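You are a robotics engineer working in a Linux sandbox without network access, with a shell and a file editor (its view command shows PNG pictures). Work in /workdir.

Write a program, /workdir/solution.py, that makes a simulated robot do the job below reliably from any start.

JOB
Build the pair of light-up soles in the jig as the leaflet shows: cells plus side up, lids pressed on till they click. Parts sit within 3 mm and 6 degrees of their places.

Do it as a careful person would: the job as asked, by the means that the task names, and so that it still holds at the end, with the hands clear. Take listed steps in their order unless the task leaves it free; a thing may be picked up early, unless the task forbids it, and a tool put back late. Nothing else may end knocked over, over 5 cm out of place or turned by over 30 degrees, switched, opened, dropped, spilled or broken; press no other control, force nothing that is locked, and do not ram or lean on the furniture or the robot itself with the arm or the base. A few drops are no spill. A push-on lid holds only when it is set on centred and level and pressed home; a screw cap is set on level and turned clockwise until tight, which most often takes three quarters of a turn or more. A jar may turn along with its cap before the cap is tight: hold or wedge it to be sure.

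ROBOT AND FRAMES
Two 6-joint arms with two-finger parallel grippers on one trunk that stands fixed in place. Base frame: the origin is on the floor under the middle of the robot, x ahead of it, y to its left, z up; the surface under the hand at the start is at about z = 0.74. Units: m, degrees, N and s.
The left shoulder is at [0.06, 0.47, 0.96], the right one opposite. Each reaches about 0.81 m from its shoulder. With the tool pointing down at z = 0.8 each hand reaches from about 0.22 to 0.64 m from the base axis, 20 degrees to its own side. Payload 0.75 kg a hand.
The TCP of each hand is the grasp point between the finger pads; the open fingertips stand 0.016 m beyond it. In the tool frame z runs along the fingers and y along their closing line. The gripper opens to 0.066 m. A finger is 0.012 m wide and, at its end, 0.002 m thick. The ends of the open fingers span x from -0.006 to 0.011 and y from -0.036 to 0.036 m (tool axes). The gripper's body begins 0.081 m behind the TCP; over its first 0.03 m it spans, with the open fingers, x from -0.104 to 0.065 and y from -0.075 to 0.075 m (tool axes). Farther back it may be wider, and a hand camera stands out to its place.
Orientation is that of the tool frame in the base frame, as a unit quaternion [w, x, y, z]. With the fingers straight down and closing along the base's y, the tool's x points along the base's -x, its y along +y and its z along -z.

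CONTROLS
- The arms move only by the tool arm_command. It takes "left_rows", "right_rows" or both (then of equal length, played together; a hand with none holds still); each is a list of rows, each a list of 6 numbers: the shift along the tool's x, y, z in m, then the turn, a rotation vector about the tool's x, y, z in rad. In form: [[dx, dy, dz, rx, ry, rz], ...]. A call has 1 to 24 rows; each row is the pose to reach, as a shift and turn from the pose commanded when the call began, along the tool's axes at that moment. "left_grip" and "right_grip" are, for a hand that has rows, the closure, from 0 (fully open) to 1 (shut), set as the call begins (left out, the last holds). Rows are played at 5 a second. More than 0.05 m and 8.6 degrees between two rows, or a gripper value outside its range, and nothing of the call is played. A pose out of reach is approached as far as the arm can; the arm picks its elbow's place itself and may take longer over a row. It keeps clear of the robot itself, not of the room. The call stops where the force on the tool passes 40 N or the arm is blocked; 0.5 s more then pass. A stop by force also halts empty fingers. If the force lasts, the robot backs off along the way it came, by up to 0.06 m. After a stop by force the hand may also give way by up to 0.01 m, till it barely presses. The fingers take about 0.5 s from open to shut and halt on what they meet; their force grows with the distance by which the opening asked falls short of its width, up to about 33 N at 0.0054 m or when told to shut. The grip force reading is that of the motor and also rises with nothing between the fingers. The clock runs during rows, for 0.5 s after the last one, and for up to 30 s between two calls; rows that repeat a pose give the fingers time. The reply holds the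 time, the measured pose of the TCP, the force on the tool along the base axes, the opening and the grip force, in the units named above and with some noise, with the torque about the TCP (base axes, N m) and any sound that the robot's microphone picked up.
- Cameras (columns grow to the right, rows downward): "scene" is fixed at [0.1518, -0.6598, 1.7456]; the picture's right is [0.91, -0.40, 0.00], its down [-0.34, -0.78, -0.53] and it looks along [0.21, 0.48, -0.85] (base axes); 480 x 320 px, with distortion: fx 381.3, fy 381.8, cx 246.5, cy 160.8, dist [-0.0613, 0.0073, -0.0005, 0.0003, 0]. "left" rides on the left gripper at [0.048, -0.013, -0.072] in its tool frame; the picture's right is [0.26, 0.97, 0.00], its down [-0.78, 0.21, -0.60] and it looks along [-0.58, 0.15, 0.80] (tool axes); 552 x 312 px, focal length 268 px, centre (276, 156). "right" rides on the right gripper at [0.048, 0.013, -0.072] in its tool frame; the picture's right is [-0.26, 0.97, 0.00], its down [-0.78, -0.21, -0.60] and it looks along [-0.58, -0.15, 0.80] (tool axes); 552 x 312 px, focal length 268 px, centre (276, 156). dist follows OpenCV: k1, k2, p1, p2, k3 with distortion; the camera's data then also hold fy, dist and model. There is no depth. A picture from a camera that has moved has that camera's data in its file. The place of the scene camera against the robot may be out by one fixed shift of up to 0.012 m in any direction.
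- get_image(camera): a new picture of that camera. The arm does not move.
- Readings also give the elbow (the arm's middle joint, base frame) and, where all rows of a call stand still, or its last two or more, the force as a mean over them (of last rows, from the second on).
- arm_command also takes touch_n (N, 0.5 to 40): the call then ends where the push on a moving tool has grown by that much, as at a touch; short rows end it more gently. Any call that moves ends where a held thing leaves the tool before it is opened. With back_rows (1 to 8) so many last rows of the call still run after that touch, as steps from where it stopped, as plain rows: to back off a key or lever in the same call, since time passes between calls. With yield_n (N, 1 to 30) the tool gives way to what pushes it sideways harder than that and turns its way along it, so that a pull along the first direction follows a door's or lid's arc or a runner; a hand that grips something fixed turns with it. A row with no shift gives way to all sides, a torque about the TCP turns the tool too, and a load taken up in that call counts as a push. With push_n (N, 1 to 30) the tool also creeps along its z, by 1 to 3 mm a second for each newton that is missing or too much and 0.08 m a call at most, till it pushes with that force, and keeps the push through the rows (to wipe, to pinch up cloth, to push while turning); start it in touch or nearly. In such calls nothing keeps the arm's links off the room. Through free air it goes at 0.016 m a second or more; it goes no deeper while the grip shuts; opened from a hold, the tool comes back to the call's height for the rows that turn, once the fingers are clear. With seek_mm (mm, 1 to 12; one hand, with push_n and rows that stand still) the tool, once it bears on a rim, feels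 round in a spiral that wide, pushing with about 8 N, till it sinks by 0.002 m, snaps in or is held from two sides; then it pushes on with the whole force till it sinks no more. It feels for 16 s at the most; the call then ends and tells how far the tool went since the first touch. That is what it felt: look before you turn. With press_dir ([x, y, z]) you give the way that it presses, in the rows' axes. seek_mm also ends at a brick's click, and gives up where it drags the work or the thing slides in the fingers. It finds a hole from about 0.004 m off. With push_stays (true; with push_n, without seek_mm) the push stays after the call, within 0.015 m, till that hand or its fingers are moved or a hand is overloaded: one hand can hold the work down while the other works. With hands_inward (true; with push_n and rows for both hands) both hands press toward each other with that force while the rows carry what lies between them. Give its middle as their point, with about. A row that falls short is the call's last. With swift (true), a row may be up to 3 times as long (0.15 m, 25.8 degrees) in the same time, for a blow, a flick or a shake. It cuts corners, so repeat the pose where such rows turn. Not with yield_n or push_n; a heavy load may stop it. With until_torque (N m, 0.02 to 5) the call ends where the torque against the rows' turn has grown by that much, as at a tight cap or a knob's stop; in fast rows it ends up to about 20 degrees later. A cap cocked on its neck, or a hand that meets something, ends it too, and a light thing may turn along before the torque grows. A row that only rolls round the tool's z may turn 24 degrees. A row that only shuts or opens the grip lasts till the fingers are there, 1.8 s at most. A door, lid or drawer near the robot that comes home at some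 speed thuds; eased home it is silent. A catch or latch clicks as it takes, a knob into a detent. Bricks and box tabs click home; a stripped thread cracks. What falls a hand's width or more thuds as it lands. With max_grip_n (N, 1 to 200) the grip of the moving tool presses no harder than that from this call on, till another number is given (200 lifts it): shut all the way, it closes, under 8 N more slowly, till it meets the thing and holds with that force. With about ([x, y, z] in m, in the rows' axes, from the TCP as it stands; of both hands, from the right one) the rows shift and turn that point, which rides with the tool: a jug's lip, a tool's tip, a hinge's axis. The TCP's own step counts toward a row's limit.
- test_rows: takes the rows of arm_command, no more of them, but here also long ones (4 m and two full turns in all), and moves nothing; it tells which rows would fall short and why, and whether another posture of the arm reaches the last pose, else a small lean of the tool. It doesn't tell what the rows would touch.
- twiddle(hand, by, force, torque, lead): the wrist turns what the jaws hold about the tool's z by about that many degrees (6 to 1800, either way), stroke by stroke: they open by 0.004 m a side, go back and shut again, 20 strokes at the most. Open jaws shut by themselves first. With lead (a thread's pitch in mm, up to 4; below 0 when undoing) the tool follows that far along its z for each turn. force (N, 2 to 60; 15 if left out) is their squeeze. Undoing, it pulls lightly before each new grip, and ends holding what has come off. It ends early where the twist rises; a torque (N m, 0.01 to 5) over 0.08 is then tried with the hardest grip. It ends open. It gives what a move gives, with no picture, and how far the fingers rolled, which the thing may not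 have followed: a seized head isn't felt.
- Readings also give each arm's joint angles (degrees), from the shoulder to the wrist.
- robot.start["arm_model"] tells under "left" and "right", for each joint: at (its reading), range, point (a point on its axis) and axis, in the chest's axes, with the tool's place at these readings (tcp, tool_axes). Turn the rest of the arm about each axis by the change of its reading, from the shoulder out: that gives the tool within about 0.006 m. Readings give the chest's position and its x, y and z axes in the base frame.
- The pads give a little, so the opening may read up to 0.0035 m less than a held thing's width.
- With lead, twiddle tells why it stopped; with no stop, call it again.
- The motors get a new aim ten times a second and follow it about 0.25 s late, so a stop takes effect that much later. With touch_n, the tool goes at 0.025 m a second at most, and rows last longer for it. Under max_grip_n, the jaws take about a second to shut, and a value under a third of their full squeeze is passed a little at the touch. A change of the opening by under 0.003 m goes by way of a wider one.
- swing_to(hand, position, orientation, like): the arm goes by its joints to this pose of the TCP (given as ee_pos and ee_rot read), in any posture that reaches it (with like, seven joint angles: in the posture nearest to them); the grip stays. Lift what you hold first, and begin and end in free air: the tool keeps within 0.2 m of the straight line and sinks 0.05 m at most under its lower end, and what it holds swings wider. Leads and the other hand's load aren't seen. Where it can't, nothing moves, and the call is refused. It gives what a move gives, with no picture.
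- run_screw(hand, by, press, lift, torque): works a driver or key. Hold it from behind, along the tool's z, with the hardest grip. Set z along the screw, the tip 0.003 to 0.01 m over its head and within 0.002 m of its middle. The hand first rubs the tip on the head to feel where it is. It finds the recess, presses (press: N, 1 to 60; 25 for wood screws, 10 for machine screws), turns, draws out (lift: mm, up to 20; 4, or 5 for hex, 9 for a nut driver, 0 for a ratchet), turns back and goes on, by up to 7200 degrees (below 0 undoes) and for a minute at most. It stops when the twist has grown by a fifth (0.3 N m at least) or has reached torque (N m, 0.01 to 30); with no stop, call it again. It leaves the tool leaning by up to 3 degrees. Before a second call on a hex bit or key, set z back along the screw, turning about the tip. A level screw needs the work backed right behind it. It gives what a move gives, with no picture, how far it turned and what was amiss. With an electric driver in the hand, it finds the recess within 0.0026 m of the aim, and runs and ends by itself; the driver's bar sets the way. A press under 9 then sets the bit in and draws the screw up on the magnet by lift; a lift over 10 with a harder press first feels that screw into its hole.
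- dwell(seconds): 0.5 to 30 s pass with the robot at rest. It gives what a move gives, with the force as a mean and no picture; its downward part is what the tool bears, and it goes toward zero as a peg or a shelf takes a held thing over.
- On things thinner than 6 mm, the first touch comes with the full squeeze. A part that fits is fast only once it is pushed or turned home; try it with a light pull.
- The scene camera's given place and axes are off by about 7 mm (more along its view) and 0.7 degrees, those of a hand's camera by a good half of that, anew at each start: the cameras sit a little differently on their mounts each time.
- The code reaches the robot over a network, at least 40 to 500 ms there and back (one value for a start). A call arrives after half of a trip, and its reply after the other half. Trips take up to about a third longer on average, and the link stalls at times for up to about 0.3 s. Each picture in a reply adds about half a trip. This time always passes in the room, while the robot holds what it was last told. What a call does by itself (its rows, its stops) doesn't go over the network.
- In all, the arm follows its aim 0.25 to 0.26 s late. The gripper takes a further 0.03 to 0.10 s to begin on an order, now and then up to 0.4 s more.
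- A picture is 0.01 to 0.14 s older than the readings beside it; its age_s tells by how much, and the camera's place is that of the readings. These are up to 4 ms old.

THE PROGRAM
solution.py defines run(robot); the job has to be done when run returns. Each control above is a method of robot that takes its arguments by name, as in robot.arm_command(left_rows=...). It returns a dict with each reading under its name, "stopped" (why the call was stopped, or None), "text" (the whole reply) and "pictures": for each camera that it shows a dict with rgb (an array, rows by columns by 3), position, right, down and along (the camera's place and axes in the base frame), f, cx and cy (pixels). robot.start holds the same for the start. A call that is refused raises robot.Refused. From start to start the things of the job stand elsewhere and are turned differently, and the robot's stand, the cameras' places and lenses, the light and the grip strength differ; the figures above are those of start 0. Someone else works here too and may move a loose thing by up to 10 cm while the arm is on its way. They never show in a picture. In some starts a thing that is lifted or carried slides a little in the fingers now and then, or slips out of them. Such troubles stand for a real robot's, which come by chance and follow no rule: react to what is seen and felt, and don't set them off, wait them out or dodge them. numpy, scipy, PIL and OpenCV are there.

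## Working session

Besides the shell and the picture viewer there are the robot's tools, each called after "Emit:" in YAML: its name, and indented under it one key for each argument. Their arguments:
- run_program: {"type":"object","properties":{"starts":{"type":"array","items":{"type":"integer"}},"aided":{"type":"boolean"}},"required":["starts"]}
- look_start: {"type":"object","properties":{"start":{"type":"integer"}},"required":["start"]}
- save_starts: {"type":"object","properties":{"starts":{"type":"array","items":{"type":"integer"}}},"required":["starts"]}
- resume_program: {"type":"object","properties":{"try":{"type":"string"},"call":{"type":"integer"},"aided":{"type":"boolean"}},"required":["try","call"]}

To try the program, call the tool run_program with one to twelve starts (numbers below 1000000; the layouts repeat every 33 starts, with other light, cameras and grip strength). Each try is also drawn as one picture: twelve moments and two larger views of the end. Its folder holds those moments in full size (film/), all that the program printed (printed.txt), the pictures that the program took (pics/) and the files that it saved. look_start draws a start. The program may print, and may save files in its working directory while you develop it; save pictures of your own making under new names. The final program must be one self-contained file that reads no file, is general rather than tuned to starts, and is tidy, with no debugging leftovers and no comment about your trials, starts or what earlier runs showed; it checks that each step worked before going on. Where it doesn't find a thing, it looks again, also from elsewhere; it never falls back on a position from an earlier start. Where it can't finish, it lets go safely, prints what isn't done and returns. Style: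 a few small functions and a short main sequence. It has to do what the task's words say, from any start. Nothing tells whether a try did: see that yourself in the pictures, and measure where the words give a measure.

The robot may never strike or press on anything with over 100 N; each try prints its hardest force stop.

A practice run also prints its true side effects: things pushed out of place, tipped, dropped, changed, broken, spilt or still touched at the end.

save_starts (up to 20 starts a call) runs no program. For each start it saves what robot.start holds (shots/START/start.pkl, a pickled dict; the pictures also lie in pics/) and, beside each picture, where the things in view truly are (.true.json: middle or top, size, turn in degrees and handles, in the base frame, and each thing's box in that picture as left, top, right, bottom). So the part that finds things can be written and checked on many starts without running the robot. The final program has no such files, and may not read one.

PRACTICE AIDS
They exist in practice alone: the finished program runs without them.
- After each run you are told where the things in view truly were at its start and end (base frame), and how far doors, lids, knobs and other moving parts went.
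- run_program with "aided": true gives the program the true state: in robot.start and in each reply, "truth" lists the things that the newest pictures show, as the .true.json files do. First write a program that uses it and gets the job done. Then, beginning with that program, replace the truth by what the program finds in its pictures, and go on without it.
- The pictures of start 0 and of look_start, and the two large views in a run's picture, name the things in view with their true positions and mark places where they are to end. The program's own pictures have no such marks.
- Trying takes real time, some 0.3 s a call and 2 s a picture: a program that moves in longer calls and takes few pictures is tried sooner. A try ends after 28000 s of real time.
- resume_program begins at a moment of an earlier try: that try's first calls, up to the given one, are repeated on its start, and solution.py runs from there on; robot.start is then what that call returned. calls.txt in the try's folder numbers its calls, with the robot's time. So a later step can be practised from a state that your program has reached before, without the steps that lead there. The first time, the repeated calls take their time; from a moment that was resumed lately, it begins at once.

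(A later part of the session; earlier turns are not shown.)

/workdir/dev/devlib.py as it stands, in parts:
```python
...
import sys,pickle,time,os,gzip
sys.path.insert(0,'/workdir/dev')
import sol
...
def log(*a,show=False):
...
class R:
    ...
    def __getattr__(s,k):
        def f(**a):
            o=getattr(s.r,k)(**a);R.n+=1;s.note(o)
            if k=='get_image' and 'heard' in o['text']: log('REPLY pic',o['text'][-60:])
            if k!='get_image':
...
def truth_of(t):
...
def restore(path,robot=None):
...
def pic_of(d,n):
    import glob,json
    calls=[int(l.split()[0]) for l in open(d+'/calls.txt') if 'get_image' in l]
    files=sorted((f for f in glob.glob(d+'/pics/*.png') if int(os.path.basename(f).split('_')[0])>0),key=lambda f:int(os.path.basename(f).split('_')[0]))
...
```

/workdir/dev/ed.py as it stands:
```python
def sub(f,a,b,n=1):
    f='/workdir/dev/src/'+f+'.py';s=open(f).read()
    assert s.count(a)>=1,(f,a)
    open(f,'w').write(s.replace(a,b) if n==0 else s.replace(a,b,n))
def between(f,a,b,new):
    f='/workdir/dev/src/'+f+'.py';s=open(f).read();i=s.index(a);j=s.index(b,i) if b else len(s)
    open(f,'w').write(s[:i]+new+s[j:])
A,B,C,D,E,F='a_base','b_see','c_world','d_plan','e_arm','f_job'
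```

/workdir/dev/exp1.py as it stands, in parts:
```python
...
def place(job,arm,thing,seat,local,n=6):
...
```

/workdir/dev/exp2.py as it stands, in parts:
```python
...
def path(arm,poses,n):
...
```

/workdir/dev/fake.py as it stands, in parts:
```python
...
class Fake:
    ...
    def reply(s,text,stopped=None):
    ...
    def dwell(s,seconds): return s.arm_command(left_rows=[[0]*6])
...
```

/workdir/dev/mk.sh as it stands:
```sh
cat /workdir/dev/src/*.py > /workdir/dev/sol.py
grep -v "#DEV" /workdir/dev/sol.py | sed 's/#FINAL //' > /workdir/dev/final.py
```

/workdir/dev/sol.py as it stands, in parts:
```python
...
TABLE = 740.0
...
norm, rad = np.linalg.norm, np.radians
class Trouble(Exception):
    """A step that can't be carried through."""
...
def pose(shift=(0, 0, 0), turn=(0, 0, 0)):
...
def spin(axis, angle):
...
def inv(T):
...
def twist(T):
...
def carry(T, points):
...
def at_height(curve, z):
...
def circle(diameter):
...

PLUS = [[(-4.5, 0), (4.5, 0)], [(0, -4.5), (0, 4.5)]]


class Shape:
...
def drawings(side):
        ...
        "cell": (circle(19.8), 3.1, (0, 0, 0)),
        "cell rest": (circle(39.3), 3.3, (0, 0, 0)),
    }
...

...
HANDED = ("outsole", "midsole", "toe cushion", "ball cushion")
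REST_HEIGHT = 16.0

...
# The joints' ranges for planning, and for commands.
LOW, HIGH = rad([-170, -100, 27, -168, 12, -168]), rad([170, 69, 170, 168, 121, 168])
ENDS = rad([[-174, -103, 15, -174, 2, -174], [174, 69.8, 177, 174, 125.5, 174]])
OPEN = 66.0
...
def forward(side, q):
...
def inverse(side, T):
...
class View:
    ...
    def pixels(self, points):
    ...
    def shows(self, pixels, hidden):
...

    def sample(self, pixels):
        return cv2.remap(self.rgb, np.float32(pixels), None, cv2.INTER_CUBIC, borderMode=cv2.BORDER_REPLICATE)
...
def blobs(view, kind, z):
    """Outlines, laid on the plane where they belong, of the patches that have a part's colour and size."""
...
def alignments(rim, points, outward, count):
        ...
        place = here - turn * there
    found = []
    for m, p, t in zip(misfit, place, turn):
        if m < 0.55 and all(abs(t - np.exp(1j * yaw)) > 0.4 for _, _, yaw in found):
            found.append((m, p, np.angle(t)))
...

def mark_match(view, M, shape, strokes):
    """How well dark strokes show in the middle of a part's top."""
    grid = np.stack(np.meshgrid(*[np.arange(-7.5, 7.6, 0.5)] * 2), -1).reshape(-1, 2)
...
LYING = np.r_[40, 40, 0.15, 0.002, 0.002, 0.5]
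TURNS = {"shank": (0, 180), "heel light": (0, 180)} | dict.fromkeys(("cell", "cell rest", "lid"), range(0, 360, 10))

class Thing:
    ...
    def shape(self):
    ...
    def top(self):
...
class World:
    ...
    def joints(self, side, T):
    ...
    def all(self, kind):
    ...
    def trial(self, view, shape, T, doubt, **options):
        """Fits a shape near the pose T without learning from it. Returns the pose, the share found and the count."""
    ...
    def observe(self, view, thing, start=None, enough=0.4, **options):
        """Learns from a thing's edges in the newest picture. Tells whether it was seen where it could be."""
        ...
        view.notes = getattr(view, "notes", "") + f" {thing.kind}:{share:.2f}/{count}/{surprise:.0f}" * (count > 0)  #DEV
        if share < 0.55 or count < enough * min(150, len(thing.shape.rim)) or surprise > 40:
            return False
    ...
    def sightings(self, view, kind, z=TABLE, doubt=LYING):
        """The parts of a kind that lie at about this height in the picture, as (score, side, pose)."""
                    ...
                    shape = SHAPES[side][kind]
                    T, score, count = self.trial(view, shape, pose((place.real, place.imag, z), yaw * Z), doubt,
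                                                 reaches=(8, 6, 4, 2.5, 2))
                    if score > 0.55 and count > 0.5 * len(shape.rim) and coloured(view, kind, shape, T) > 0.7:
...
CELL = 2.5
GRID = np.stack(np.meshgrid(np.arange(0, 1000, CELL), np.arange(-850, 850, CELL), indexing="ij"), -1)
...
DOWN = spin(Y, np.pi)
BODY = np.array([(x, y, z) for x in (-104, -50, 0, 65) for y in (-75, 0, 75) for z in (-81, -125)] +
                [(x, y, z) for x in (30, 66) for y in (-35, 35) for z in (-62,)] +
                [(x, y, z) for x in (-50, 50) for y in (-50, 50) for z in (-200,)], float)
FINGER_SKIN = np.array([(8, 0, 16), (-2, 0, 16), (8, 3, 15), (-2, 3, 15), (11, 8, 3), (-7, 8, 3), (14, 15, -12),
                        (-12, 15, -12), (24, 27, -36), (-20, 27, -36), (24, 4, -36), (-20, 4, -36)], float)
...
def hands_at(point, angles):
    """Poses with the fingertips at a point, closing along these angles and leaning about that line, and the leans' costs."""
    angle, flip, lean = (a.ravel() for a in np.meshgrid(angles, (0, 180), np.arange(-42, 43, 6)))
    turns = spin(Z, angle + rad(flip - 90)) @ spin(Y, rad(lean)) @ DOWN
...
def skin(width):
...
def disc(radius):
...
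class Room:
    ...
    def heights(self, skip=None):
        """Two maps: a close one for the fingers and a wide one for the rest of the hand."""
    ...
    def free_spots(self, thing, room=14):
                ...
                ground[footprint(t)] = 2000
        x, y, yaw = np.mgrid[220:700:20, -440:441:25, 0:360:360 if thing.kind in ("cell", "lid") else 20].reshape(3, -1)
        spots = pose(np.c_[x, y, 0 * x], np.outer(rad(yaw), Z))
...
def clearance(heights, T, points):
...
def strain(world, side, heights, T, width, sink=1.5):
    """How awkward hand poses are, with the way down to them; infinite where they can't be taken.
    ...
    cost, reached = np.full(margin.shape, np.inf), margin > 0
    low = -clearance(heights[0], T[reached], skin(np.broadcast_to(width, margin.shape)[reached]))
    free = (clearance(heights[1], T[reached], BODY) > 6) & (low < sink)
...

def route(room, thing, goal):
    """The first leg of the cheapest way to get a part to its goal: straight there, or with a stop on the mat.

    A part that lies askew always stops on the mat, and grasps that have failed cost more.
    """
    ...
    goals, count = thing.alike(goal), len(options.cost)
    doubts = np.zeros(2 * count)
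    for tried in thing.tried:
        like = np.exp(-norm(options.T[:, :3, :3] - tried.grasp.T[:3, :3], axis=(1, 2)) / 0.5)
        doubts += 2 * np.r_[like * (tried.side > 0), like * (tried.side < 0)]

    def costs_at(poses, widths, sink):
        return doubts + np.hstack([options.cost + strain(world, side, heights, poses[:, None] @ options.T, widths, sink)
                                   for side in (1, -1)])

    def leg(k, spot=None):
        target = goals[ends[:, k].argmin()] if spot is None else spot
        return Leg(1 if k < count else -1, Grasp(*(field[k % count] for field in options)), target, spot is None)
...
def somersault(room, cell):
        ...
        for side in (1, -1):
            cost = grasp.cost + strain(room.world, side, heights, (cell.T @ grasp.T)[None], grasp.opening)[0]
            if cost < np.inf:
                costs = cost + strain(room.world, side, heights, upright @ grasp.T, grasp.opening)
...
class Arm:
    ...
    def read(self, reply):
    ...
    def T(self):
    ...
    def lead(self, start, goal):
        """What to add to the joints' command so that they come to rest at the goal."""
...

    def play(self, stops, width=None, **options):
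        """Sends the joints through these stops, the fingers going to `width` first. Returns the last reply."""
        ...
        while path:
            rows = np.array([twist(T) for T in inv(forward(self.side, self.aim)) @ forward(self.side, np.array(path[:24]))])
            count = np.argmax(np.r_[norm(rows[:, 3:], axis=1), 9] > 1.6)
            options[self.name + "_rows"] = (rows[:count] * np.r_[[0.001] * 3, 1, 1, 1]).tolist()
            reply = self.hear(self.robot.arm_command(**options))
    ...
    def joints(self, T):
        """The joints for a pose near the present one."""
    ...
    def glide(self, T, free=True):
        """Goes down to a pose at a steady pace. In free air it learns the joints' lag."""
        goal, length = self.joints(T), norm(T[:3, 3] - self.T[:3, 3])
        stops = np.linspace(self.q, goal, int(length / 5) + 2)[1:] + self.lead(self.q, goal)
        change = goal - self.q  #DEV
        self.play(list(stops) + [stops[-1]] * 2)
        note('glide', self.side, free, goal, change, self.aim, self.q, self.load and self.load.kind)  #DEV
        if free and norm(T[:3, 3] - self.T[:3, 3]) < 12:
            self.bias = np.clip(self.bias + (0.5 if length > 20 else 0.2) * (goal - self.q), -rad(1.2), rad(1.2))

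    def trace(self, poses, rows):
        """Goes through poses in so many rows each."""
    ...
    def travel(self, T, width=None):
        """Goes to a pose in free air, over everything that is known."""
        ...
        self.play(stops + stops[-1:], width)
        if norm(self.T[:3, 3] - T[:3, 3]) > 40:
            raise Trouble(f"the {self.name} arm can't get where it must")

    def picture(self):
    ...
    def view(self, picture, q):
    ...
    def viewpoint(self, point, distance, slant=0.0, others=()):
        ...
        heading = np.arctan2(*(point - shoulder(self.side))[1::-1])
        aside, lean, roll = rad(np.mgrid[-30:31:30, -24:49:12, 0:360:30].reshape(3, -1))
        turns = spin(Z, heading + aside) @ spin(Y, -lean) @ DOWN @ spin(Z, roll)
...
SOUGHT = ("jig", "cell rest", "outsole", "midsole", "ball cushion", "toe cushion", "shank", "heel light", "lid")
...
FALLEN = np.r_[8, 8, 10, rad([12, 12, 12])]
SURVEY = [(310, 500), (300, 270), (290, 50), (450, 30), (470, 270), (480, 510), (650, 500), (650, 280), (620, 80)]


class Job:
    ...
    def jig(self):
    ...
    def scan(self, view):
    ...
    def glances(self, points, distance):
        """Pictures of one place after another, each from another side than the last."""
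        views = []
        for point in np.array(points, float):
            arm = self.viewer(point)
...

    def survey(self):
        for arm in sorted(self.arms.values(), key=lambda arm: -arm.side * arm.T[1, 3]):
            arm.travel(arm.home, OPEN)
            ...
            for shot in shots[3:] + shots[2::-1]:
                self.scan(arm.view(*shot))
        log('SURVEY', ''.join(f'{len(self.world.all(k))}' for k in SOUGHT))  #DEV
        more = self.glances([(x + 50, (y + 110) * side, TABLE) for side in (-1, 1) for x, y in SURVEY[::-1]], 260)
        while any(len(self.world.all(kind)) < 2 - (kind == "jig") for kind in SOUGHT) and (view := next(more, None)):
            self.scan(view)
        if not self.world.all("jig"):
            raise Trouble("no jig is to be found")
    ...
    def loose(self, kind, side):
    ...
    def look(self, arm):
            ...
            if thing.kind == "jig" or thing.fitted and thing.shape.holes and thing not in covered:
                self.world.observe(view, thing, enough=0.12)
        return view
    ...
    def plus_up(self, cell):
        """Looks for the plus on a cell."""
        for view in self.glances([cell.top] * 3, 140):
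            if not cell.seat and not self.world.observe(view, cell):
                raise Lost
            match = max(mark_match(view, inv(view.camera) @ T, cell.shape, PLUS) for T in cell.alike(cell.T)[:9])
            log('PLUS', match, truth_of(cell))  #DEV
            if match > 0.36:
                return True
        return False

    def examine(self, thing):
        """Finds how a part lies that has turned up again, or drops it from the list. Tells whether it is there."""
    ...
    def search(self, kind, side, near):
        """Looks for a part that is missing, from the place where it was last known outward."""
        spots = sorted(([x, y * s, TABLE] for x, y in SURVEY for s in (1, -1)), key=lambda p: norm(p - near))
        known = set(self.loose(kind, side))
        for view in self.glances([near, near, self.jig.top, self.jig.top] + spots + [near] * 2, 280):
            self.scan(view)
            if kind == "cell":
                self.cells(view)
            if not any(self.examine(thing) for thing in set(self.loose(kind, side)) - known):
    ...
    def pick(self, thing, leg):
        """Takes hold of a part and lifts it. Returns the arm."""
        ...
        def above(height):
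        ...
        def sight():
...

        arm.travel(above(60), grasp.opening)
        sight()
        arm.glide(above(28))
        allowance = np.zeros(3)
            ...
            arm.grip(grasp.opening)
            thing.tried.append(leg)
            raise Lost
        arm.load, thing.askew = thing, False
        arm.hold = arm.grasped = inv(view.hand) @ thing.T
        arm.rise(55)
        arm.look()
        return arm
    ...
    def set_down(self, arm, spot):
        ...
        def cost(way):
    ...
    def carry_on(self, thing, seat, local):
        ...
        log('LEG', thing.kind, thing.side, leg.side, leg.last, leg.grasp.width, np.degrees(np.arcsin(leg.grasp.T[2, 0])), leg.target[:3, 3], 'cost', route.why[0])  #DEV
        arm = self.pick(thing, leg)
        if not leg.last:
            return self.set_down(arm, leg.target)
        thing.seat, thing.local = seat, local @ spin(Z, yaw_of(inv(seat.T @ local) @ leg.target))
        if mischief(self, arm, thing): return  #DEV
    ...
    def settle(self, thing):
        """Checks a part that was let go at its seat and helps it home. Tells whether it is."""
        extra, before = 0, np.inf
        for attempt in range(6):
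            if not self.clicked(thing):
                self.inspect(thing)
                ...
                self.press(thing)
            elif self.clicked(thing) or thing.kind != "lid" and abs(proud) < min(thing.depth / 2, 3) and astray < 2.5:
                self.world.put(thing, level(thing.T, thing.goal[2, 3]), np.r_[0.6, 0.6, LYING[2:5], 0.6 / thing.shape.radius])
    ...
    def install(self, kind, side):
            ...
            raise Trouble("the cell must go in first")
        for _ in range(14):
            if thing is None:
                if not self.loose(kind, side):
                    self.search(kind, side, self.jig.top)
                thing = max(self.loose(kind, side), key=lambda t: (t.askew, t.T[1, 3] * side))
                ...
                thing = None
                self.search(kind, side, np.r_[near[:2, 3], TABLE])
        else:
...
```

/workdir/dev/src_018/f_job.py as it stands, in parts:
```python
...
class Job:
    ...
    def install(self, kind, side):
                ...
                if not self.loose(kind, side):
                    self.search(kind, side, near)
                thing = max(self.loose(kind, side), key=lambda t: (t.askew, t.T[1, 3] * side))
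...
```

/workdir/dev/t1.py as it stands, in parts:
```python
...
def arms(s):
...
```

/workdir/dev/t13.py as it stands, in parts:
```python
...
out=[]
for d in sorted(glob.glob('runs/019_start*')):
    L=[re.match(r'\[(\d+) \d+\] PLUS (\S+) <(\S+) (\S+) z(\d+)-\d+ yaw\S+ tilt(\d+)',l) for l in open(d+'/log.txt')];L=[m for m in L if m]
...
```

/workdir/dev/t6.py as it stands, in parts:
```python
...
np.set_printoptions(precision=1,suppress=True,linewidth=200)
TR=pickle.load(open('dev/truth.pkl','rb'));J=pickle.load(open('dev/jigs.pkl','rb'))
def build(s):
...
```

```bash
cd /workdir; cat > dev/t18.py <<'E'
import sys;sys.path.insert(0,'/workdir/dev')
from devlib import *
d='runs/019_start3';job=restore(d+'/survey.pkl.gz');w=job.world;P=np.array([689,-173,745.]);ims=[]
for n in [int(l.split()[0]) for l in open(d+'/calls.txt') if 'get_image' in l]:
    if n>89: break
    side,p,q=pic_of(d,n);arm=job.arms[side];arm.width=66;v=arm.view(p,q);R.last=None
    px=v.pixels(carry(inv(v.camera),P[None]))
    if v.shows(px,v.fingers)[0]:
        B=[b for b in blobs(v,'cell rest',TABLE) if abs(b[0].mean()-(689-173j))<30]
        print(n,px,'dist %.0f'%norm(v.camera[:3,3]-P),'blobs',len(B),[(round(s,2),T[:2,3]) for s,_,T in w.sightings(v,'cell rest')])
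        im=np.uint8(v.rgb.clip(0,255))[...,::-1];g=np.repeat(np.uint8(v.grey*255)[...,None],3,2)
        ims.append(np.vstack([cv2.resize(cv2.getRectSubPix(i,(70,70),tuple(map(float,px[0]))),None,fx=3,fy=3) for i in(im,g)]))
cv2.imwrite('v/a.png',np.hstack(ims[:7]))
E
python3 dev/t18.py; rm -f log.txt; grep -h SURVEY runs/01[89]*/log.txt | tr '\n' ' '
```

```text
68 [[328.1 299.5]] dist 531 blobs 0 []
[42 75] SURVEY 122222222 [] [42 75] SURVEY 122222222 [] [42 77] SURVEY 122222222 [] [42 72] SURVEY 112222322 [] [42 72] SURVEY 122222222 [] [42 69] SURVEY 122222222 [] [42 81] SURVEY 122222222 [42 81] SURVEY 122222222 [47 76] SURVEY 122222222 [47 76] SURVEY 122222222 [42 69] SURVEY 122222222 [42 69] SURVEY 122222222 [49 68] SURVEY 122222222 [49 68] SURVEY 122222222 [42 71] SURVEY 122222322 [42 71] SURVEY 122222322 [44 78] SURVEY 122222222 [44 78] SURVEY 122222222 [47 72] SURVEY 112222222 [89 158] SURVEY 112222222 [45 80] SURVEY 122222222 [45 80] SURVEY 122222222 [43 78] SURVEY 122222222 [43 78] SURVEY 122222222 [43 72] SURVEY 122222222 [43 72] SURVEY 122222222 [43 69] SURVEY 122222222 [43 69] SURVEY 122222222 [48 73] SURVEY 122222322 [48 73] SURVEY 122222322 
```

View /workdir/v/a.png

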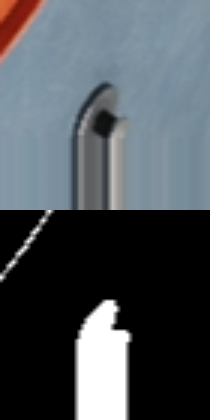

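```bash
cd /workdir; cat > dev/t19.py <<'E'
import sys,glob,re;sys.path.insert(0,'/workdir/dev')
from devlib import *
tr=pickle.load(open('dev/truth.pkl','rb'))
A=np.array([o['centre'][:2] for k in tr for o in tr[k] if any(s in o['name'] for s in('sole','cushion','shank','heel','cell'))])*1000
ims=[]
for d in sorted(glob.glob('runs/019_start*')):
    job=restore(d+'/survey.pkl.gz');w=job.world;cov=np.zeros(GRID.shape[:2]);end=int(re.search(r'\[(\d+) \d+\] SURVEY',open(d+'/log.txt').read())[1]);N=0
    for n in [int(l.split()[0]) for l in open(d+'/calls.txt') if 'get_image' in l]:
        if n>end: break
        side,p,q=pic_of(d,n);arm=job.arms[side];arm.width=66;v=arm.view(p,q);R.last=None
        P=carry(inv(v.camera),at_height(GRID.reshape(-1,2),TABLE));ok=v.shows(v.pixels(P),v.fingers)&(P[:,2]>50)&(norm(GRID.reshape(-1,2)-v.camera[:2,3],axis=1)<1.5*(v.camera[2,3]-740))
        cov+=cv2.erode(np.uint8(ok.reshape(cov.shape)),disc(25));N+=1
    im=np.repeat(np.uint8(np.minimum(cov,3)*70)[...,None],3,2)
    for a in A: im[int(a[0]/CELL),int((a[1]+850)/CELL)]=(0,0,255)
    im=cv2.dilate(im,np.ones((2,2)))[::-1,::-1][70:350,80:600].copy();cv2.putText(im,d[9:]+' %d'%N,(5,20),0,.6,(0,255,0),2);ims.append(im)
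cv2.imwrite('v/a.png',np.vstack([np.hstack(ims[i:i+3]) for i in range(0,12,3)]))
E
python3 dev/t19.py; rm -f log.txt
```

```text
(no output)
```

View /workdir/v/a.png

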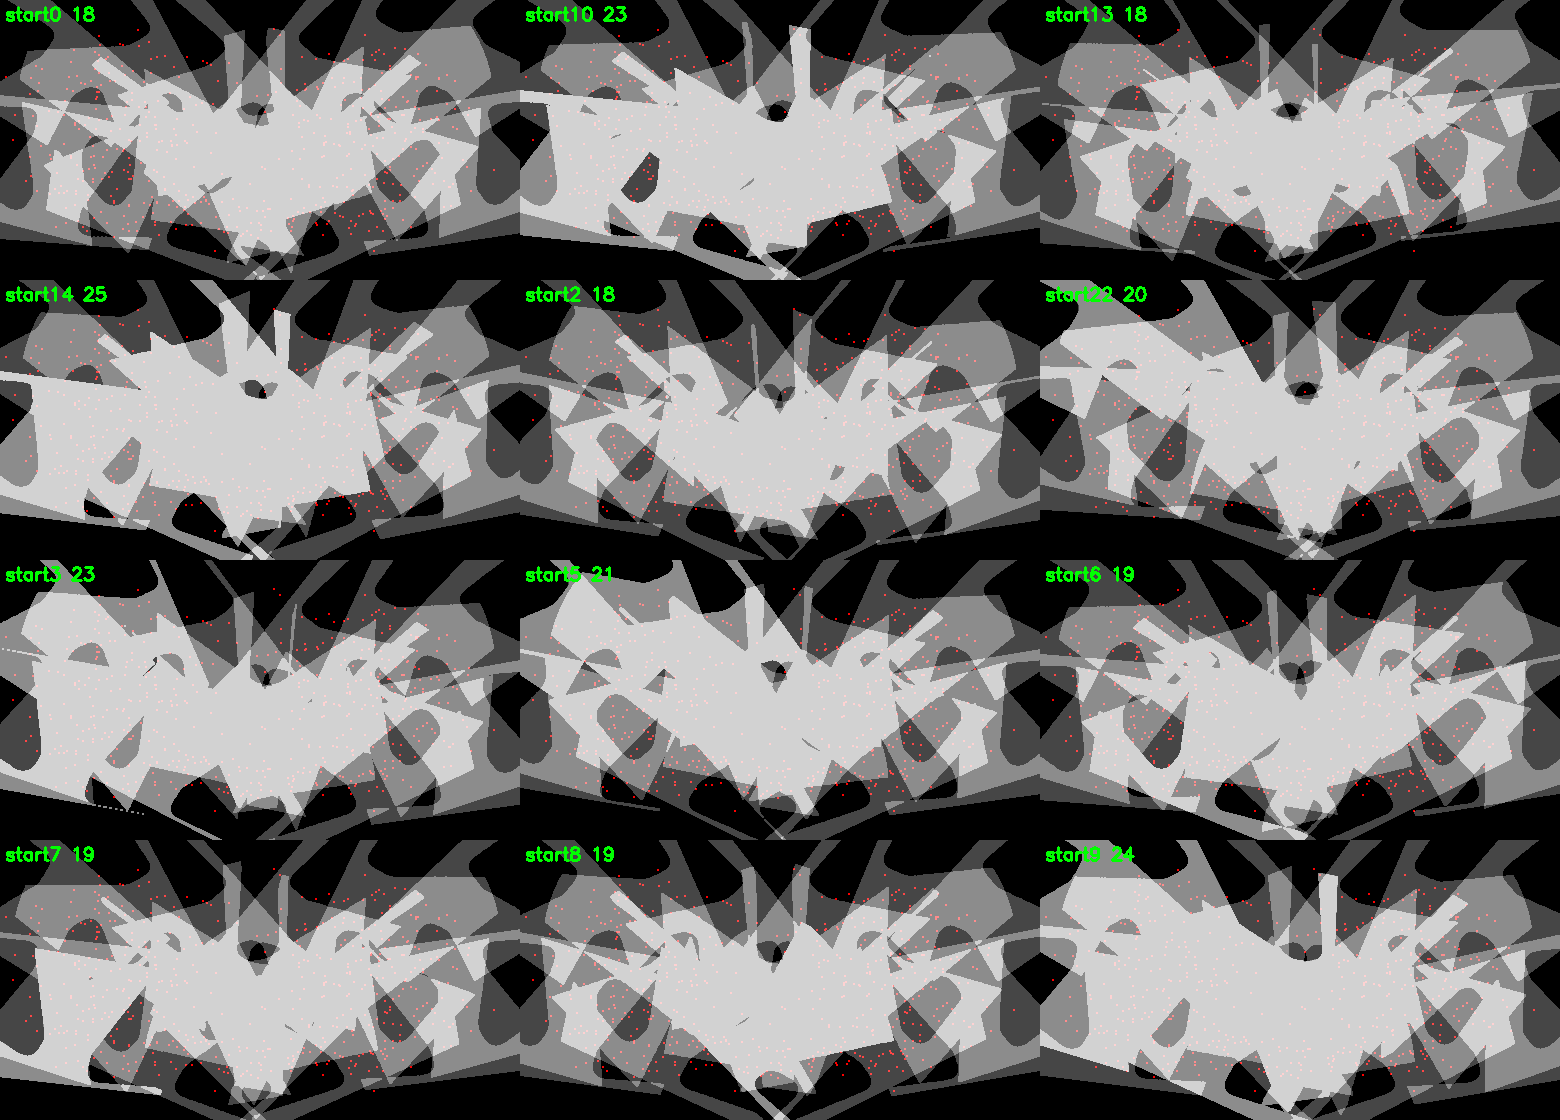

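```bash
cd /workdir; cp -r dev/src dev/src_019; cat > /tmp/p1.py <<'E'
import sys;sys.path.insert(0,'/workdir/dev')
from ed import *
# ---- base
sub(A,'''
PLUS = [[(-4.5, 0), (4.5, 0)], [(0, -4.5), (0, 4.5)]]
''','')
sub(A,'rad([170, 69, 170, 168, 121, 168])','rad([170, 69.4, 170, 168, 121, 168])')
# ---- see
sub(B,'''    def sample(self, pixels):''','''    def takes_in(self, spots):
        """Which spots of the bench the picture shows well, with their surroundings."""
        around = carry(inv(self.camera), spots[:, None] + at_height(circle(2) * 30, 0))
        steep = norm(spots - self.camera[:3, 3], axis=1) < min(480, 1.7 * (self.camera[2, 3] - TABLE))
        return self.shows(self.pixels(around), self.fingers).all(1) & steep

    def sample(self, pixels):''')
sub(B,'''def mark_match(view, M, shape, strokes):
    """How well dark strokes show in the middle of a part's top."""''','''def plus_contrast(view, cell):
    """How clearly four dark spokes meet near the middle of a cell's top."""
    middles = np.mgrid[-3.5:3.6:0.5, -3.5:3.6:0.5].reshape(2, -1).T
    rings = (middles[:, None] + 2.6 * spin(Z, np.arange(48) * np.pi / 24)[:, :2, 0]).reshape(-1, 2)
    pixels = view.pixels(carry(inv(view.camera) @ cell.T, at_height(rings, cell.shape.height)))
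    light = np.log(view.sample(pixels.reshape(-1, 48, 2)).sum(2).clip(0) + 30)
    spokes = np.minimum(np.roll(light, 6, 1), np.roll(light, -6, 1)) - light
    return spokes.reshape(-1, 4, 12).min(1).max()


def mark_match(view, M, shape, strokes):
    """How well dark strokes show in the middle of a part's top."""''')
# ---- world
sub(C,'count < enough * min(150, len(thing.shape.rim))','count < enough * min(100, len(thing.shape.rim))')
# ---- plan
sub(D,'''FINGER_SKIN =''','''# Balls (x, y, z, radius) around the hand, which the robot keeps off the edge (x, z) of its own stand.
BULK = np.array([(3, 28, -80, 67), (3, -28, -80, 67), (0, 26, -19, 50), (0, -26, -19, 50), (-69, 0, -163, 89)], float)
STAND_EDGE = (150, 817)
FINGER_SKIN =''')
sub(D,'''    found = []
    for k in sorted(np.flatnonzero(square), key=cost.__getitem__):
        if all(abs(middle[k] - m) > 22 or abs(np.sin(np.angle(span[k] / s))) > 0.24 for _, m, s in found):''','''    found, apart = [], 0.1 if kind in ROUND else 0.24
    for k in sorted(np.flatnonzero(square), key=cost.__getitem__):
        if all(abs(middle[k] - m) > 22 or abs(np.sin(np.angle(span[k] / s))) > apart for _, m, s in found):''')
sub(A,'''REST_HEIGHT''','''ROUND = ("cell", "cell rest", "lid")
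REST_HEIGHT''')
sub(C,'dict.fromkeys(("cell", "cell rest", "lid"), range','dict.fromkeys(ROUND, range')
sub(D,'''360 if thing.kind in ("cell", "lid") else 20]''','''360 if thing.kind in ROUND else 20]''')
sub(D,'np.arange(-42, 43, 6)','np.arange(-48, 49, 6)')
between(D,'''    low = -clearance(heights[0], T[reached]''','''def route(''','''    T, width, margin = T[reached], np.broadcast_to(width, margin.shape)[reached], margin[reached]
    low, body = -clearance(heights[0], T, skin(width)), clearance(heights[1], T, BODY)
    stand = (norm((carry(T, BULK[:, :3])[..., ::2] - STAND_EDGE).clip(0), axis=-1) - BULK[:, 3]).min(-1)
    cramped = 0.8 * np.exp(-margin / rad(8)) + 4 * np.exp(-margin / rad(1.7))
    tight = low.clip(0) / 8 + (7 - body).clip(0) / 2 + ((16 - stand).clip(0) / 10) ** 2
    cost[reached] = np.where((body > 0) & (low < sink), cramped + tight, np.inf)
    return cost


''')
sub(D,'doubts += 2 * np.r_[','doubts += np.r_[')
# ---- arm
sub(E,'''        stops = np.linspace(self.q, goal, int(length / 5) + 2)[1:] + self.lead(self.q, goal)
''','''        if length > 90:
            raise Lost
        stops = np.linspace(self.q, goal, int(length / 5) + 2)[1:] + self.lead(self.q, goal)
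''')
between(E,'''        if free and norm(T[:3, 3] - self.T[:3, 3]) < 12:''','''    def trace(''','''        miss = (self.T - T)[:3, 3]
        if free and norm(miss) > 7:
            log('RESYNC', miss)  #DEV
            self.aim = inverse(self.side, pose(miss) @ forward(self.side, self.aim))
        elif free:
            self.bias = np.clip(self.bias + (0.5 if length > 20 else 0.2) * (goal - self.q), -rad(1.2), rad(1.2))

''')
sub(E,'''"""Goes down to a pose at a steady pace. In free air it learns the joints' lag."""''','''"""Goes down to a pose at a steady pace.

        In free air a small miss is the joints' lag, and a large one means that the robot has cut a command short.
        """''')
sub(E,'''        if norm(self.T[:3, 3] - T[:3, 3]) > 40:
            raise Trouble(f"the {self.name} arm can't get where it must")
''','')
sub(E,'''    def play(self, stops''','''    def rows(self, path):
        moves = inv(forward(self.side, self.aim)) @ forward(self.side, np.array(path))
        return np.array([twist(T) for T in moves]) * np.r_[[0.001] * 3, 1, 1, 1]

    def meets_itself(self, T):
        """Whether the robot's own body bars the way to a pose nearby."""
        return "body" in self.robot.test_rows(**{self.name + "_rows": self.rows([self.joints(T)]).tolist()})["text"]

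    def play(self, stops''')
sub(E,'''np.array([twist(T) for T in inv(forward(self.side, self.aim)) @ forward(self.side, np.array(path[:24]))])''','self.rows(path[:24])')
sub(E,'(rows[:count] * np.r_[[0.001] * 3, 1, 1, 1]).tolist()','rows[:count].tolist()')
between(E,'''        aside, lean, roll = rad(''',None,'''        aside, lean, roll, farther = np.mgrid[-30:31:30, -24:49:12, 0:360:30, 0:3].reshape(4, -1)
        turns = spin(Z, heading + rad(aside)) @ spin(Y, -rad(lean)) @ DOWN @ spin(Z, rad(roll))
        aimed = pose(carry(self.mount, np.outer(distance * 1.25 ** farther, (0, -0.15, 1))))
        T = pose(point) @ turns @ inv(aimed)

        def slants(cameras):
            rays = point - cameras[..., :3, 3]
            return rays[..., :2] / norm(rays, axis=-1, keepdims=True)

        costs = strain(self.world, self.side, self.room.heights(), T, OPEN, -35) + 2 * farther
        costs += (3 + 20 * slant) * (norm(slants(T @ self.mount), axis=1) - slant) ** 2
        costs += 0.25 * norm(self.world.joints(self.side, T) - self.q, axis=1)
        for view in others:
            costs += 3 * np.exp(-(norm(slants(T @ self.mount) - slants(view.camera), axis=1) / 0.6) ** 2)
        return T[costs.argmin()], costs.min()
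''')
# ---- job
sub(F,'''(650, 280), (620, 80)]
''','''(650, 280), (620, 80)]
SPOTS = at_height(np.mgrid[230:731:50, -600:601:50].reshape(2, -1).T, TABLE)
''')
sub(F,'for point in np.array(points, float):','for point in points:')
sub(F,'''    def survey(self):
''','''    def sweep(self, shown):
        """Scans the bench, each picture aimed at the spot that has been shown least."""
        def least_shown():
            spot = SPOTS[shown.argmin()]
            shown[norm(SPOTS - spot, axis=1) < 60] += 0.5
            return spot

        for view in self.glances((least_shown() for _ in range(30)), 280):
            self.scan(view)
            shown += view.takes_in(SPOTS)
            yield view

    def survey(self):
        shown = norm(SPOTS - SPOTS.mean(0), axis=1) / 2000
''')
sub(F,'''                self.scan(arm.view(*shot))
''','''                self.scan(view := arm.view(*shot))
                shown += view.takes_in(SPOTS)
''')
between(F,'''        more = self.glances(''','''        if not self.world.all("jig")''','''        for count, _ in enumerate(self.sweep(shown), 1):
            if count >= 4 and all(len(self.world.all(kind)) >= 2 - (kind == "jig") for kind in SOUGHT):
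                break
''')
sub(F,'enough=0.12','enough=0.18')
between(F,'''        for view in self.glances([cell.top] * 3, 140):''','''    def examine(''','''        for view in self.glances([cell.top] * 3, 140):
            if not cell.seat and not self.world.observe(view, cell):
                raise Lost
            log('PLUS', plus_contrast(view, cell), truth_of(cell))  #DEV
            if plus_contrast(view, cell) > 0.12:
                return True
        return False

''')
between(F,'''        spots = sorted(([x, y * s, TABLE]''','''            if kind == "cell":
                self.cells''','''        known = set(self.loose(kind, side))
        for view in self.sweep(norm(SPOTS[:, :2] - near[:2, 3], axis=1) / 200):
''')
sub(F,'self.search(kind, side, self.jig.top)','self.search(kind, side, self.jig.T)')
sub(F,'self.search(kind, side, np.r_[near[:2, 3], TABLE])','self.search(kind, side, near)')
sub(F,'''        arm.travel(above(60), grasp.opening)
        sight()
''','''        arm.travel(above(28) @ pose(-35 * Z), grasp.opening)
        if arm.meets_itself(above(-6)):
            log('BARRED')  #DEV
            thing.tried.append(leg)
            raise Lost
        sight()
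''')
sub(F,'''        arm = self.pick(thing, leg)
        if not leg.last:
            return self.set_down(arm, leg.target)
''','''        thing.tried.append(leg)
        arm = self.pick(thing, leg)
        if not leg.last:
            self.set_down(arm, leg.target)
            return thing.tried.clear()
''')
sub(F,'''            elif self.clicked(thing) or thing.kind != "lid" and abs(proud) < min(thing.depth / 2, 3) and astray < 2.5:''','''            elif self.clicked(thing) or thing.kind != "lid" and -3 < proud < allowed and astray < 2.5:''')
sub(F,'''        extra, before = 0, np.inf
''','''        extra, before = 0, np.inf
        allowed = thing.depth - 2 if thing.kind == "cell" else min(thing.depth / 2, 3)
''')
sub(F,'for _ in range(14):','for _ in range(20):')
E
python3 /tmp/p1.py && sh dev/mk.sh && cat dev/fake.py | head -70
```

```text
"""Kinematic stand-in for the robot with flat-shaded pictures: only checks that code paths run."""
import sys;sys.path.insert(0,'/workdir/dev')
from devlib import *
TR=pickle.load(open('/workdir/dev/truth.pkl','rb'));JG=pickle.load(open('/workdir/dev/jigs.pkl','rb'))
COL={'jig':(150,150,153),'outsole':(235,95,45),'midsole':(225,224,220),'toe cushion':(225,200,50),'ball cushion':(60,150,215),'shank':(50,50,52),'heel light':(50,120,75),'lid':(200,55,55),'cell':(205,205,205),'cell rest':(120,120,122)}
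FLOOR={'jig':(85,85,87),'outsole':(225,90,40),'midsole':(185,185,183),'heel light':(30,70,45)}
class Refused(Exception): pass
class Fake:
    Refused=Refused
    def __init__(s,n,drop=0,seed=0):
        s.rng=np.random.default_rng(seed);s.drop=drop;s.t=0;s.things=[]
        def add(k,side,T): t=Thing(k,side);t.T=T;s.things.append(t)
        add('jig',1,pose((*JG[n],TABLE),-np.pi/2*Z))
        for o in TR[n]:
            m=o['name'];k=m.replace('left ','').replace('right ','');k={'coin cell':'cell','cell lid':'lid'}.get(k,k);T=pose((o['centre'][0]*1000,o['centre'][1]*1000,TABLE),rad(o['yaw'])*Z)
            if k=='cell': add('cell rest',1,T);T=raised(T,16)
            if 'leaf' not in k: add(k,-1 if m.startswith('right') else 1,T)
        s.cmd={1:pose((348,57,1009))@DOWN,-1:pose((368,-197,1020))@DOWN};s.q={k:inverse(k,T) for k,T in s.cmd.items()}
        s.w={1:66,-1:66};s.held={1:None,-1:None};s.start=s.reply('');s.snapped=[]
    def reply(s,text,stopped=None):
        o=dict(text=text,stopped=stopped,time=s.t,truth=[dict(name=('left ' if t.side>0 else 'right ')+{'lid':'cell lid','cell':'coin cell'}.get(t.kind,t.kind),centre=t.top/1000,foot_top_z=[t.T[2,3]/1000,t.top[2]/1000],yaw=np.degrees(yaw_of(t.T)),tilt=0) for t in s.things])
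        for k,n in((1,'left'),(-1,'right')):
            T=forward(k,s.q[k]);o[n+'_ee_pos']=T[:3,3]/1000;o[n+'_ee_rot']=np.roll(Rotation.from_matrix(T[:3,:3]).as_quat(),1);o[n+'_gripper_width']=s.w[k]/1000;o[n+'_wrist_force']=[0,0,0]
        return o
    def goals(s,t):
        for side in(1,-1):
            T=s.things[0].T@pose((*JIG_POCKET*[side,1],7.9))
            if t.kind!='outsole': T=T@pose(4.1*Z)
            if 'sole' not in t.kind: T=T@pose((*np.multiply(POCKETS.get(t.kind,POCKETS['heel light'])[0],[side,1]),{'heel light':0,'cell':9,'lid':13}.get(t.kind,12.2)))
            yield T
    def fall(s,t):
        for G in s.goals(t):
            if norm((G-t.T)[:2,3])<3.2: t.T=max(t.alike(G),key=lambda M:M[:3,0]@t.T[:3,0]);return
        t.T=level(t.T,max([TABLE]+[o.top[2] for o in s.things if o is not t and o.T[2,3]<t.T[2,3] and o.kind!='cell rest' and (footprint(o)&footprint(t,-1)).any()]))
    def arm_command(s,**a):
        k,n=(1,'left') if 'left_rows' in a else (-1,'right');rows=np.array(a[n+'_rows'])*np.r_[[1000]*3,1,1,1];text='';assert 0<len(rows)<=24
        P=[np.eye(4)]+[untwist(r) for r in rows]
        for x,y in zip(P,P[1:]):
            d=twist(inv(x)@y)
            if norm(d[:3])>50 or norm(d[3:])>rad(8.6): raise Refused(str(d))
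        if n+'_grip' in a:
            w=66*(1-a[n+'_grip']);H=forward(k,s.q[k])
            if s.held[k] and w>s.w[k]: s.fall(s.held[k][0]);s.held[k]=None
            if not s.held[k]:
                old,s.w[k]=s.w[k],w
                for t in sorted(s.things,key=lambda t:-t.top[2]) if w<1 else []:
                    p=carry(inv(H)@t.T,t.shape.points[t.shape.group!=1]);p=p[(abs(p[:,0]-3)<4)&(abs(p[:,1])<old/2+1)&(p[:,2]<17)&(p[:,2]>-10)]
                    if len(p)>1 and np.ptp(p[:,1])>2 and t.kind not in('jig','cell rest'):
                        s.w[k]=np.ptp(p[:,1])-.6;s.held[k]=(t,pose(-Y*(p[:,1].max()+p[:,1].min())/2)@inv(H)@t.T);break
        T0=s.cmd[k]
        for M in P[1:]:
            s.cmd[k]=T0@M;aim=inverse(k,s.cmd[k]);s.t+=.2
            if joint_margin(aim)<-rad(4): log('FAKE LIMIT',np.degrees(aim))
            s.q[k]=np.clip(s.q[k],aim+SAG-FRICTION,aim+SAG+FRICTION);H=forward(k,s.q[k])
            if s.held[k]:
                t,h=s.held[k];t.T=H@h
                if t.T[2,3]>TABLE+45 and s.rng.random()<s.drop:
                    s.fall(t);s.held[k]=None;s.w[k]=0;s.cmd[k]=H;log('FAKE DROP',t.kind,t.T[:3,3]);return s.reply('the held thing left the tool','left')
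            for t in s.things:
                tip=(H@[3,0,16,1])[:3]
                if t.kind=='lid' and t not in s.snapped and s.w[k]<1 and norm((tip-t.top)[:2])<6 and tip[2]<t.top[2]-3: s.snapped.append(t);text='heard: snap'
        s.t+=.5
        return s.reply(text)
    def dwell(s,seconds): return s.arm_command(left_rows=[[0]*6])
    def get_image(s,camera):
        k=1 if camera=='left' else -1;Cm=forward(k,s.q[k])@given_mount(k);S=inv(Cm);im=np.empty((624,1104,3),np.uint8);im[:]=MAT
        def px(P): return np.int32((536*P[:,:2]/P[:,2:].clip(3)+[551.5,311.5]).clip(-9000,9000)*8)
        def fill(P,c,hull=False,on=None):
            if P[:,2].min()>3: cv2.fillPoly(im if on is None else on,[cv2.convexHull(px(P)) if hull else px(P)],tuple(map(float,c)),8,3)
        x,y=JG_XY=s.things[0].T[:2,3]
```

```bash
cd /workdir; cat > /tmp/p2.py <<'E'
import sys;sys.path.insert(0,'/workdir/dev')
from ed import *
sub(F,'''        thing.tried.append(leg)
        arm = self.pick(thing, leg)
        if not leg.last:
            self.set_down(arm, leg.target)
            return thing.tried.clear()
''','''        arm = self.pick(thing, leg)
        if not leg.last:
            self.set_down(arm, leg.target)
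            thing.tried.remove(leg)
            return
'''.replace('thing.tried.remove(leg)','thing.tried.pop()'))
sub(F,'''        arm.travel(above(28) @ pose''','''        thing.tried.append(leg)
        arm.travel(above(28) @ pose''')
between(D,'''    doubts = np.zeros(2 * count)''','''    def leg(k, spot=None)''','''
    def costs_at(poses, widths, sink):
        return np.hstack([options.cost + doubts(thing, side, options.T)
                          + strain(world, side, heights, poses[:, None] @ options.T, widths, sink) for side in (1, -1)])

''')
sub(D,'''def route(room''','''def doubts(thing, side, T):
    """What grasps cost more for being like those that have come to nothing."""
    return sum(np.exp(-2 * norm((T - leg.grasp.T)[..., :3, :3], axis=(-2, -1))) for leg in thing.tried if leg.side == side)


def route(room''')
sub(D,'''    A part that lies askew always stops on the mat, and grasps that have failed cost more.''','''    A part that lies askew always stops on the mat.''')
sub(D,'''            cost = grasp.cost + strain(room.world, side, heights, (cell.T @ grasp.T)[None], grasp.opening)[0]
''','''            cost = grasp.cost + doubts(cell, side, grasp.T)
            cost += strain(room.world, side, heights, (cell.T @ grasp.T)[None], grasp.opening)[0]
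''')
sub(C,'''                    T, score, count = self.trial(view, shape, pose((place.real, place.imag, z), yaw * Z), doubt,
                                                 reaches=(8, 6, 4, 2.5, 2))''','''                    T = pose((place.real, place.imag, z), yaw * (kind not in ROUND) * Z)
                    T, score, count = self.trial(view, shape, T, doubt, reaches=(8, 6, 4, 2.5, 2))''')
s=open('/workdir/dev/fake.py').read()
if 'test_rows' not in s: open('/workdir/dev/fake.py','w').write(s.replace("    def dwell(","    def test_rows(s,**a): return s.reply('every row is in reach')\n    def dwell("))
E
python3 /tmp/p2.py && sh dev/mk.sh && tail -22 dev/fake.py; cat dev/t6.py; (time timeout 560 python3 dev/fake.py 3 0.01) 2>&1 | tail -12
```

```text
        x,y=JG_XY=s.things[0].T[:2,3]
        fill(carry(S,np.array([(x+222,y-210,TABLE),(x+222,y+210,TABLE),(x+400,y+210,TABLE),(x+400,y-210,TABLE)])),(235,225,205))
        held=[h[0] for h in s.held.values() if h]
        for t in sorted(s.things,key=lambda t:t.top[2]+500*(t in held)+10*(t.kind=='cell')-3*(t.kind=='midsole')):
            M=S@t.T;sh=t.shape;c=np.array(COL[t.kind]);foot=sh.foot
            for G in s.goals(t) if t.kind not in('jig','cell rest') else []:
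                if norm((G-t.T)[:3,3])<.1: foot=min(sh.height,{'outsole':4.9,'midsole':9.9,'heel light':18,'cell':8,'lid':3.8}.get(t.kind,5.9))
            a,b=carry(M,at_height(sh.rim,foot)),carry(M,at_height(sh.rim,sh.height))
            if a[:,2].min()<5: continue
            for i in range(len(a)): fill(np.array([a[i-1],a[i],b[i],b[i-1]]),c*.65)
            fill(b,c)
            for h in sh.holes: fill(carry(M,at_height(h,sh.height)),np.array(FLOOR[t.kind])*(.8 if t.kind=='outsole' else 1))
            for st in PLUS if t.kind=='cell' else LETTERS[t.side] if 'cush' in t.kind else []:
                cv2.polylines(im,[px(carry(M,at_height(np.array(st,float),sh.height)))],False,(20,20,20),max(1,int(700/M[2,3])),8,3)
        for sg in(1,-1):
            for pc in FINGER_PIECES+[FINGER_EDGE]: fill(carry(inv(given_mount(k)),finger(pc,sg,s.w[k])),(25,25,25),True)
        rgb=cv2.GaussianBlur(cv2.resize(im,(552,312),interpolation=cv2.INTER_AREA),(0,0),.6)
        return dict(text='',stopped=None,pictures={camera:dict(rgb=rgb,f=268,cx=276,cy=156,position=Cm[:3,3]/1000,right=Cm[:3,0],down=Cm[:3,1],along=Cm[:3,2])})
    def score(s): return [t.kind for t in s.things if t.kind not in('jig','cell rest') and min(norm((G-t.T)[:3,3]) for G in s.goals(t))>.1],len(s.snapped)
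if __name__=='__main__':
    n=int(sys.argv[1]);d=f'/workdir/runs/fake{n}';os.system(f'rm -rf {d}');os.makedirs(d);os.chdir(d)
    f=Fake(n,float(sys.argv[2]) if len(sys.argv)>2 else 0,n);t0=time.time();sol.run(R(f));flush();print(n,'left:',f.score(),f.t,time.time()-t0)
import sys;sys.path.insert(0,'dev')
from sol import *;import pickle,time
np.set_printoptions(precision=1,suppress=True,linewidth=200)
TR=pickle.load(open('dev/truth.pkl','rb'));J=pickle.load(open('dev/jigs.pkl','rb'))
def build(s):
    w=World();jig=Thing('jig',1);w.put(jig,pose((*J[s],TABLE),-np.pi/2*Z))
    for o in TR[s]:
        n=o['name'];side=-1 if n.startswith('right') else 1;k=n.replace('left ','').replace('right ','');k={'coin cell':'cell','cell lid':'lid'}.get(k,k)
        T=pose((o['centre'][0]*1000,o['centre'][1]*1000,TABLE),rad(o['yaw'])*Z)
        if k=='cell': w.put(Thing('cell rest',1),T);T=raised(T,16)
        if 'leaf' not in k: w.put(Thing(k,side),T)
    r=Room(w);x,y=GRID[...,0]-J[s][0],GRID[...,1]-J[s][1]
    r.mat=(x>-243)&(abs(y)<640)&~((x>220)&(abs(y)<220))&(np.hypot(x-360,y-450)>40)&(x<420)
    r.settle(jig)
    return w,r,jig
def goal(jig,kind,side):
    T=jig.T@pose((JIG_POCKET[0]*side,JIG_POCKET[1],7.9))
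    if kind=='outsole': return T
    T=T@pose(4.2*Z)
    if kind=='midsole': return T
    at=POCKETS[kind if kind in POCKETS else 'heel light'][0]
    return T@pose((at[0]*side,at[1],{'heel light':0,'cell':8.8,'lid':12}.get(kind,12.2)))
def lean(g): return np.degrees(np.arcsin(g.T[2,0]))
if __name__=='__main__':
  for s in map(int,sys.argv[1:]) if len(sys.argv)>1 else range(33):
    w,r,jig=build(s);t0=time.time();msg=''
    for kind in('outsole','midsole','ball cushion','toe cushion','shank','heel light','cell','lid'):
        ts=sorted([t for t in w.things if t.kind==kind],key=lambda t:-t.T[1,3])
        for i,t in enumerate(ts):
            side=t.side if kind in HANDED else (1,-1)[i]
            G=goal(jig,kind,side)
            try: route(r,t,G);legs=route.legs
            except Trouble: legs=[]
            if not legs or route.why[0]>5: msg+=f' {kind[:3]}{side}'+''.join('LR'[l.side<0]+(f'{lean(l.grasp):.0f}w{l.grasp.width:.0f}' if l.grasp.cost>2 else '') for l in legs)+('!!!%s%s'%(t.T[:2,3],np.array(route.why)) if not legs else '')
            t.T=G
    print(s,J[s],msg,round(time.time()-t0))
    before, picture = self.T, self.hear(self.robot.get_image(camera=self.name))["pictures"][self.name]
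                                        ~~~~~~~~~~~~~~~~~~~~^^^^^^^^^^^^^^^^^^
  File "/workdir/dev/devlib.py", line 23, in f
    o=getattr(s.r,k)(**a);R.n+=1;s.note(o)
  File "/workdir/dev/fake.py", line 83, in get_image
    for st in PLUS if t.kind=='cell' else LETTERS[t.side] if 'cush' in t.kind else []:
              ^^^^
NameError: name 'PLUS' is not defined

real	0m2.207s
user	0m1.807s
sys	0m0.229s
```

```bash
cd /workdir; sed -i "s/^class Refused(Exception): pass/PLUS=[[(-3.8,0),(3.8,0)],[(0,-3.8),(0,3.8)]]\nclass Refused(Exception): pass/" dev/fake.py; (timeout 570 python3 dev/t6.py 0 8 3 9 22 30 20 2>&1 | tail -8) & (time timeout 570 python3 dev/fake.py 3 0.01) 2>&1 | tail -12; wait; python3 dev/lg.py fake3 0 9999 'LEG|LOST|FAKE|SURVEY|PLUS|BARRED|RESYNC' | cut -c1-70 | head -60
```

```text
0 (385, -25)  6
8 (485, 25)  lid1!!![665.  75.][inf inf 0.1] 13
3 (535, 175)  cel-1R42w20 8
9 (435, 25)  6
22 (485, 175)  10
30 (435, 25)  3
20 (435, 75)  4
3 left: ([], 2) 1302.600000000122 195.7713806629181

real	3m17.048s
user	3m15.352s
sys	0m1.206s
42 SURVEY 122222222
56 SURVEY 122222222
56 LEG outsole 1 1 True 62 6 [533 226 747] cost 0
84 LEG outsole -1 -1 False 2 30 [320 35 740.] cost 3
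95 FAKE DROP outsole [583.9 5.7 740.]
96 LOST outsole <584 6 z0-14 y93 t0>
107 LEG outsole -1 1 False 2 30 [340 85 740.] cost 3
129 LEG outsole -1 1 True 62 6 [533 122 747] cost 0
158 LEG midsole 1 -1 False 55 6 [320 10 740.] cost 1
180 LEG midsole 1 1 True 55 6 [533 226 751] cost 0
194 FAKE DROP midsole [533 224.1 761.9]
266 LEG midsole 1 1 False 55 6 [400 335 740.] cost 1
284 LEG midsole 1 1 True 55 6 [533 226 751] cost 0
294 FAKE DROP midsole [534.8 227.2 752.]
305 LEG midsole -1 1 True 55 -0 [533 122 751] cost 0
331 LEG ball 1 1 False 26 -36 [500 335 740.] cost 4
349 LEG ball 1 1 True 26 6 [564 226 764.] cost 0
378 LEG ball -1 1 True 52 12 [563 122 764.] cost 0
397 FAKE DROP ball [565.1 122.5 764.2]
410 LEG toe 1 -1 False 29 6 [340 10 740.] cost 2
431 LEG toe 1 1 True 29 12 [601 226 764] cost 0
460 LEG toe -1 1 True 49 -18 [601 122 764.] cost 2
486 LEG shank 1 1 True 39 -0 [520 226 764] cost 0
512 LEG shank -1 -1 False 16 6 [280 10 740.] cost 2
533 LEG shank -1 1 True 39 -0 [520 122 764.] cost 0
544 FAKE DROP shank [309.2 11.2 740.]
556 LOST shank <522 227 z24-30 y-89 t0>
567 LEG shank -1 1 True 16 -0 [520 122 764.] cost 0
594 LEG heel 1 1 True 36 24 [474 226 751] cost 2
620 LEG heel -1 1 True 36 24 [474 122 751] cost 2
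630 FAKE DROP heel [474.7 98 770.]
642 LOST heel <475 98 z30-47 y-89 t0>
651 LEG heel -1 1 False 30 6 [380 135 740.] cost 2
670 LEG heel -1 1 True 36 -0 [474 122 751] cost 1
701 PLUS 1.6502318 <546 525 z16-19 y-96 t0>
701 LEG cell 1 1 True 19 -0 [474 226 761.] cost 1
718 FAKE DROP cell [475.8 226.7 761.]
733 PLUS 1.5813975 <476 227 z21-24 y100 t0>
737 PLUS 1.4483542 <689 -173 z16-19 y-55 t0>
737 LEG cell -1 -1 True 19 42 [474 122 760] cost 6
768 PLUS 1.4522963 <476 123 z21-24 y-29 t0>
768 LEG lid 1 1 True 25 6 [474 226 765.] cost 0
782 LOST lid <650 542 z0-9 y82 t0>
795 LEG lid 1 1 True 25 6 [474 226 765.] cost 0
833 LEG lid -1 -1 False 25 6 [300 10 740.] cost 1
852 LEG lid -1 1 True 25 6 [474 122 764] cost 0
864 FAKE DROP lid [393 64.4 740.]
877 LOST lid <393 64 z0-9 y15 t0>
892 LEG lid -1 1 True 25 6 [474 122 764] cost 0
902 LOST lid <393 64 z0-9 y15 t0>
914 LEG lid -1 1 True 25 6 [474 122 764] cost 0
928 FAKE DROP lid [475.8 123.2 765.]
```

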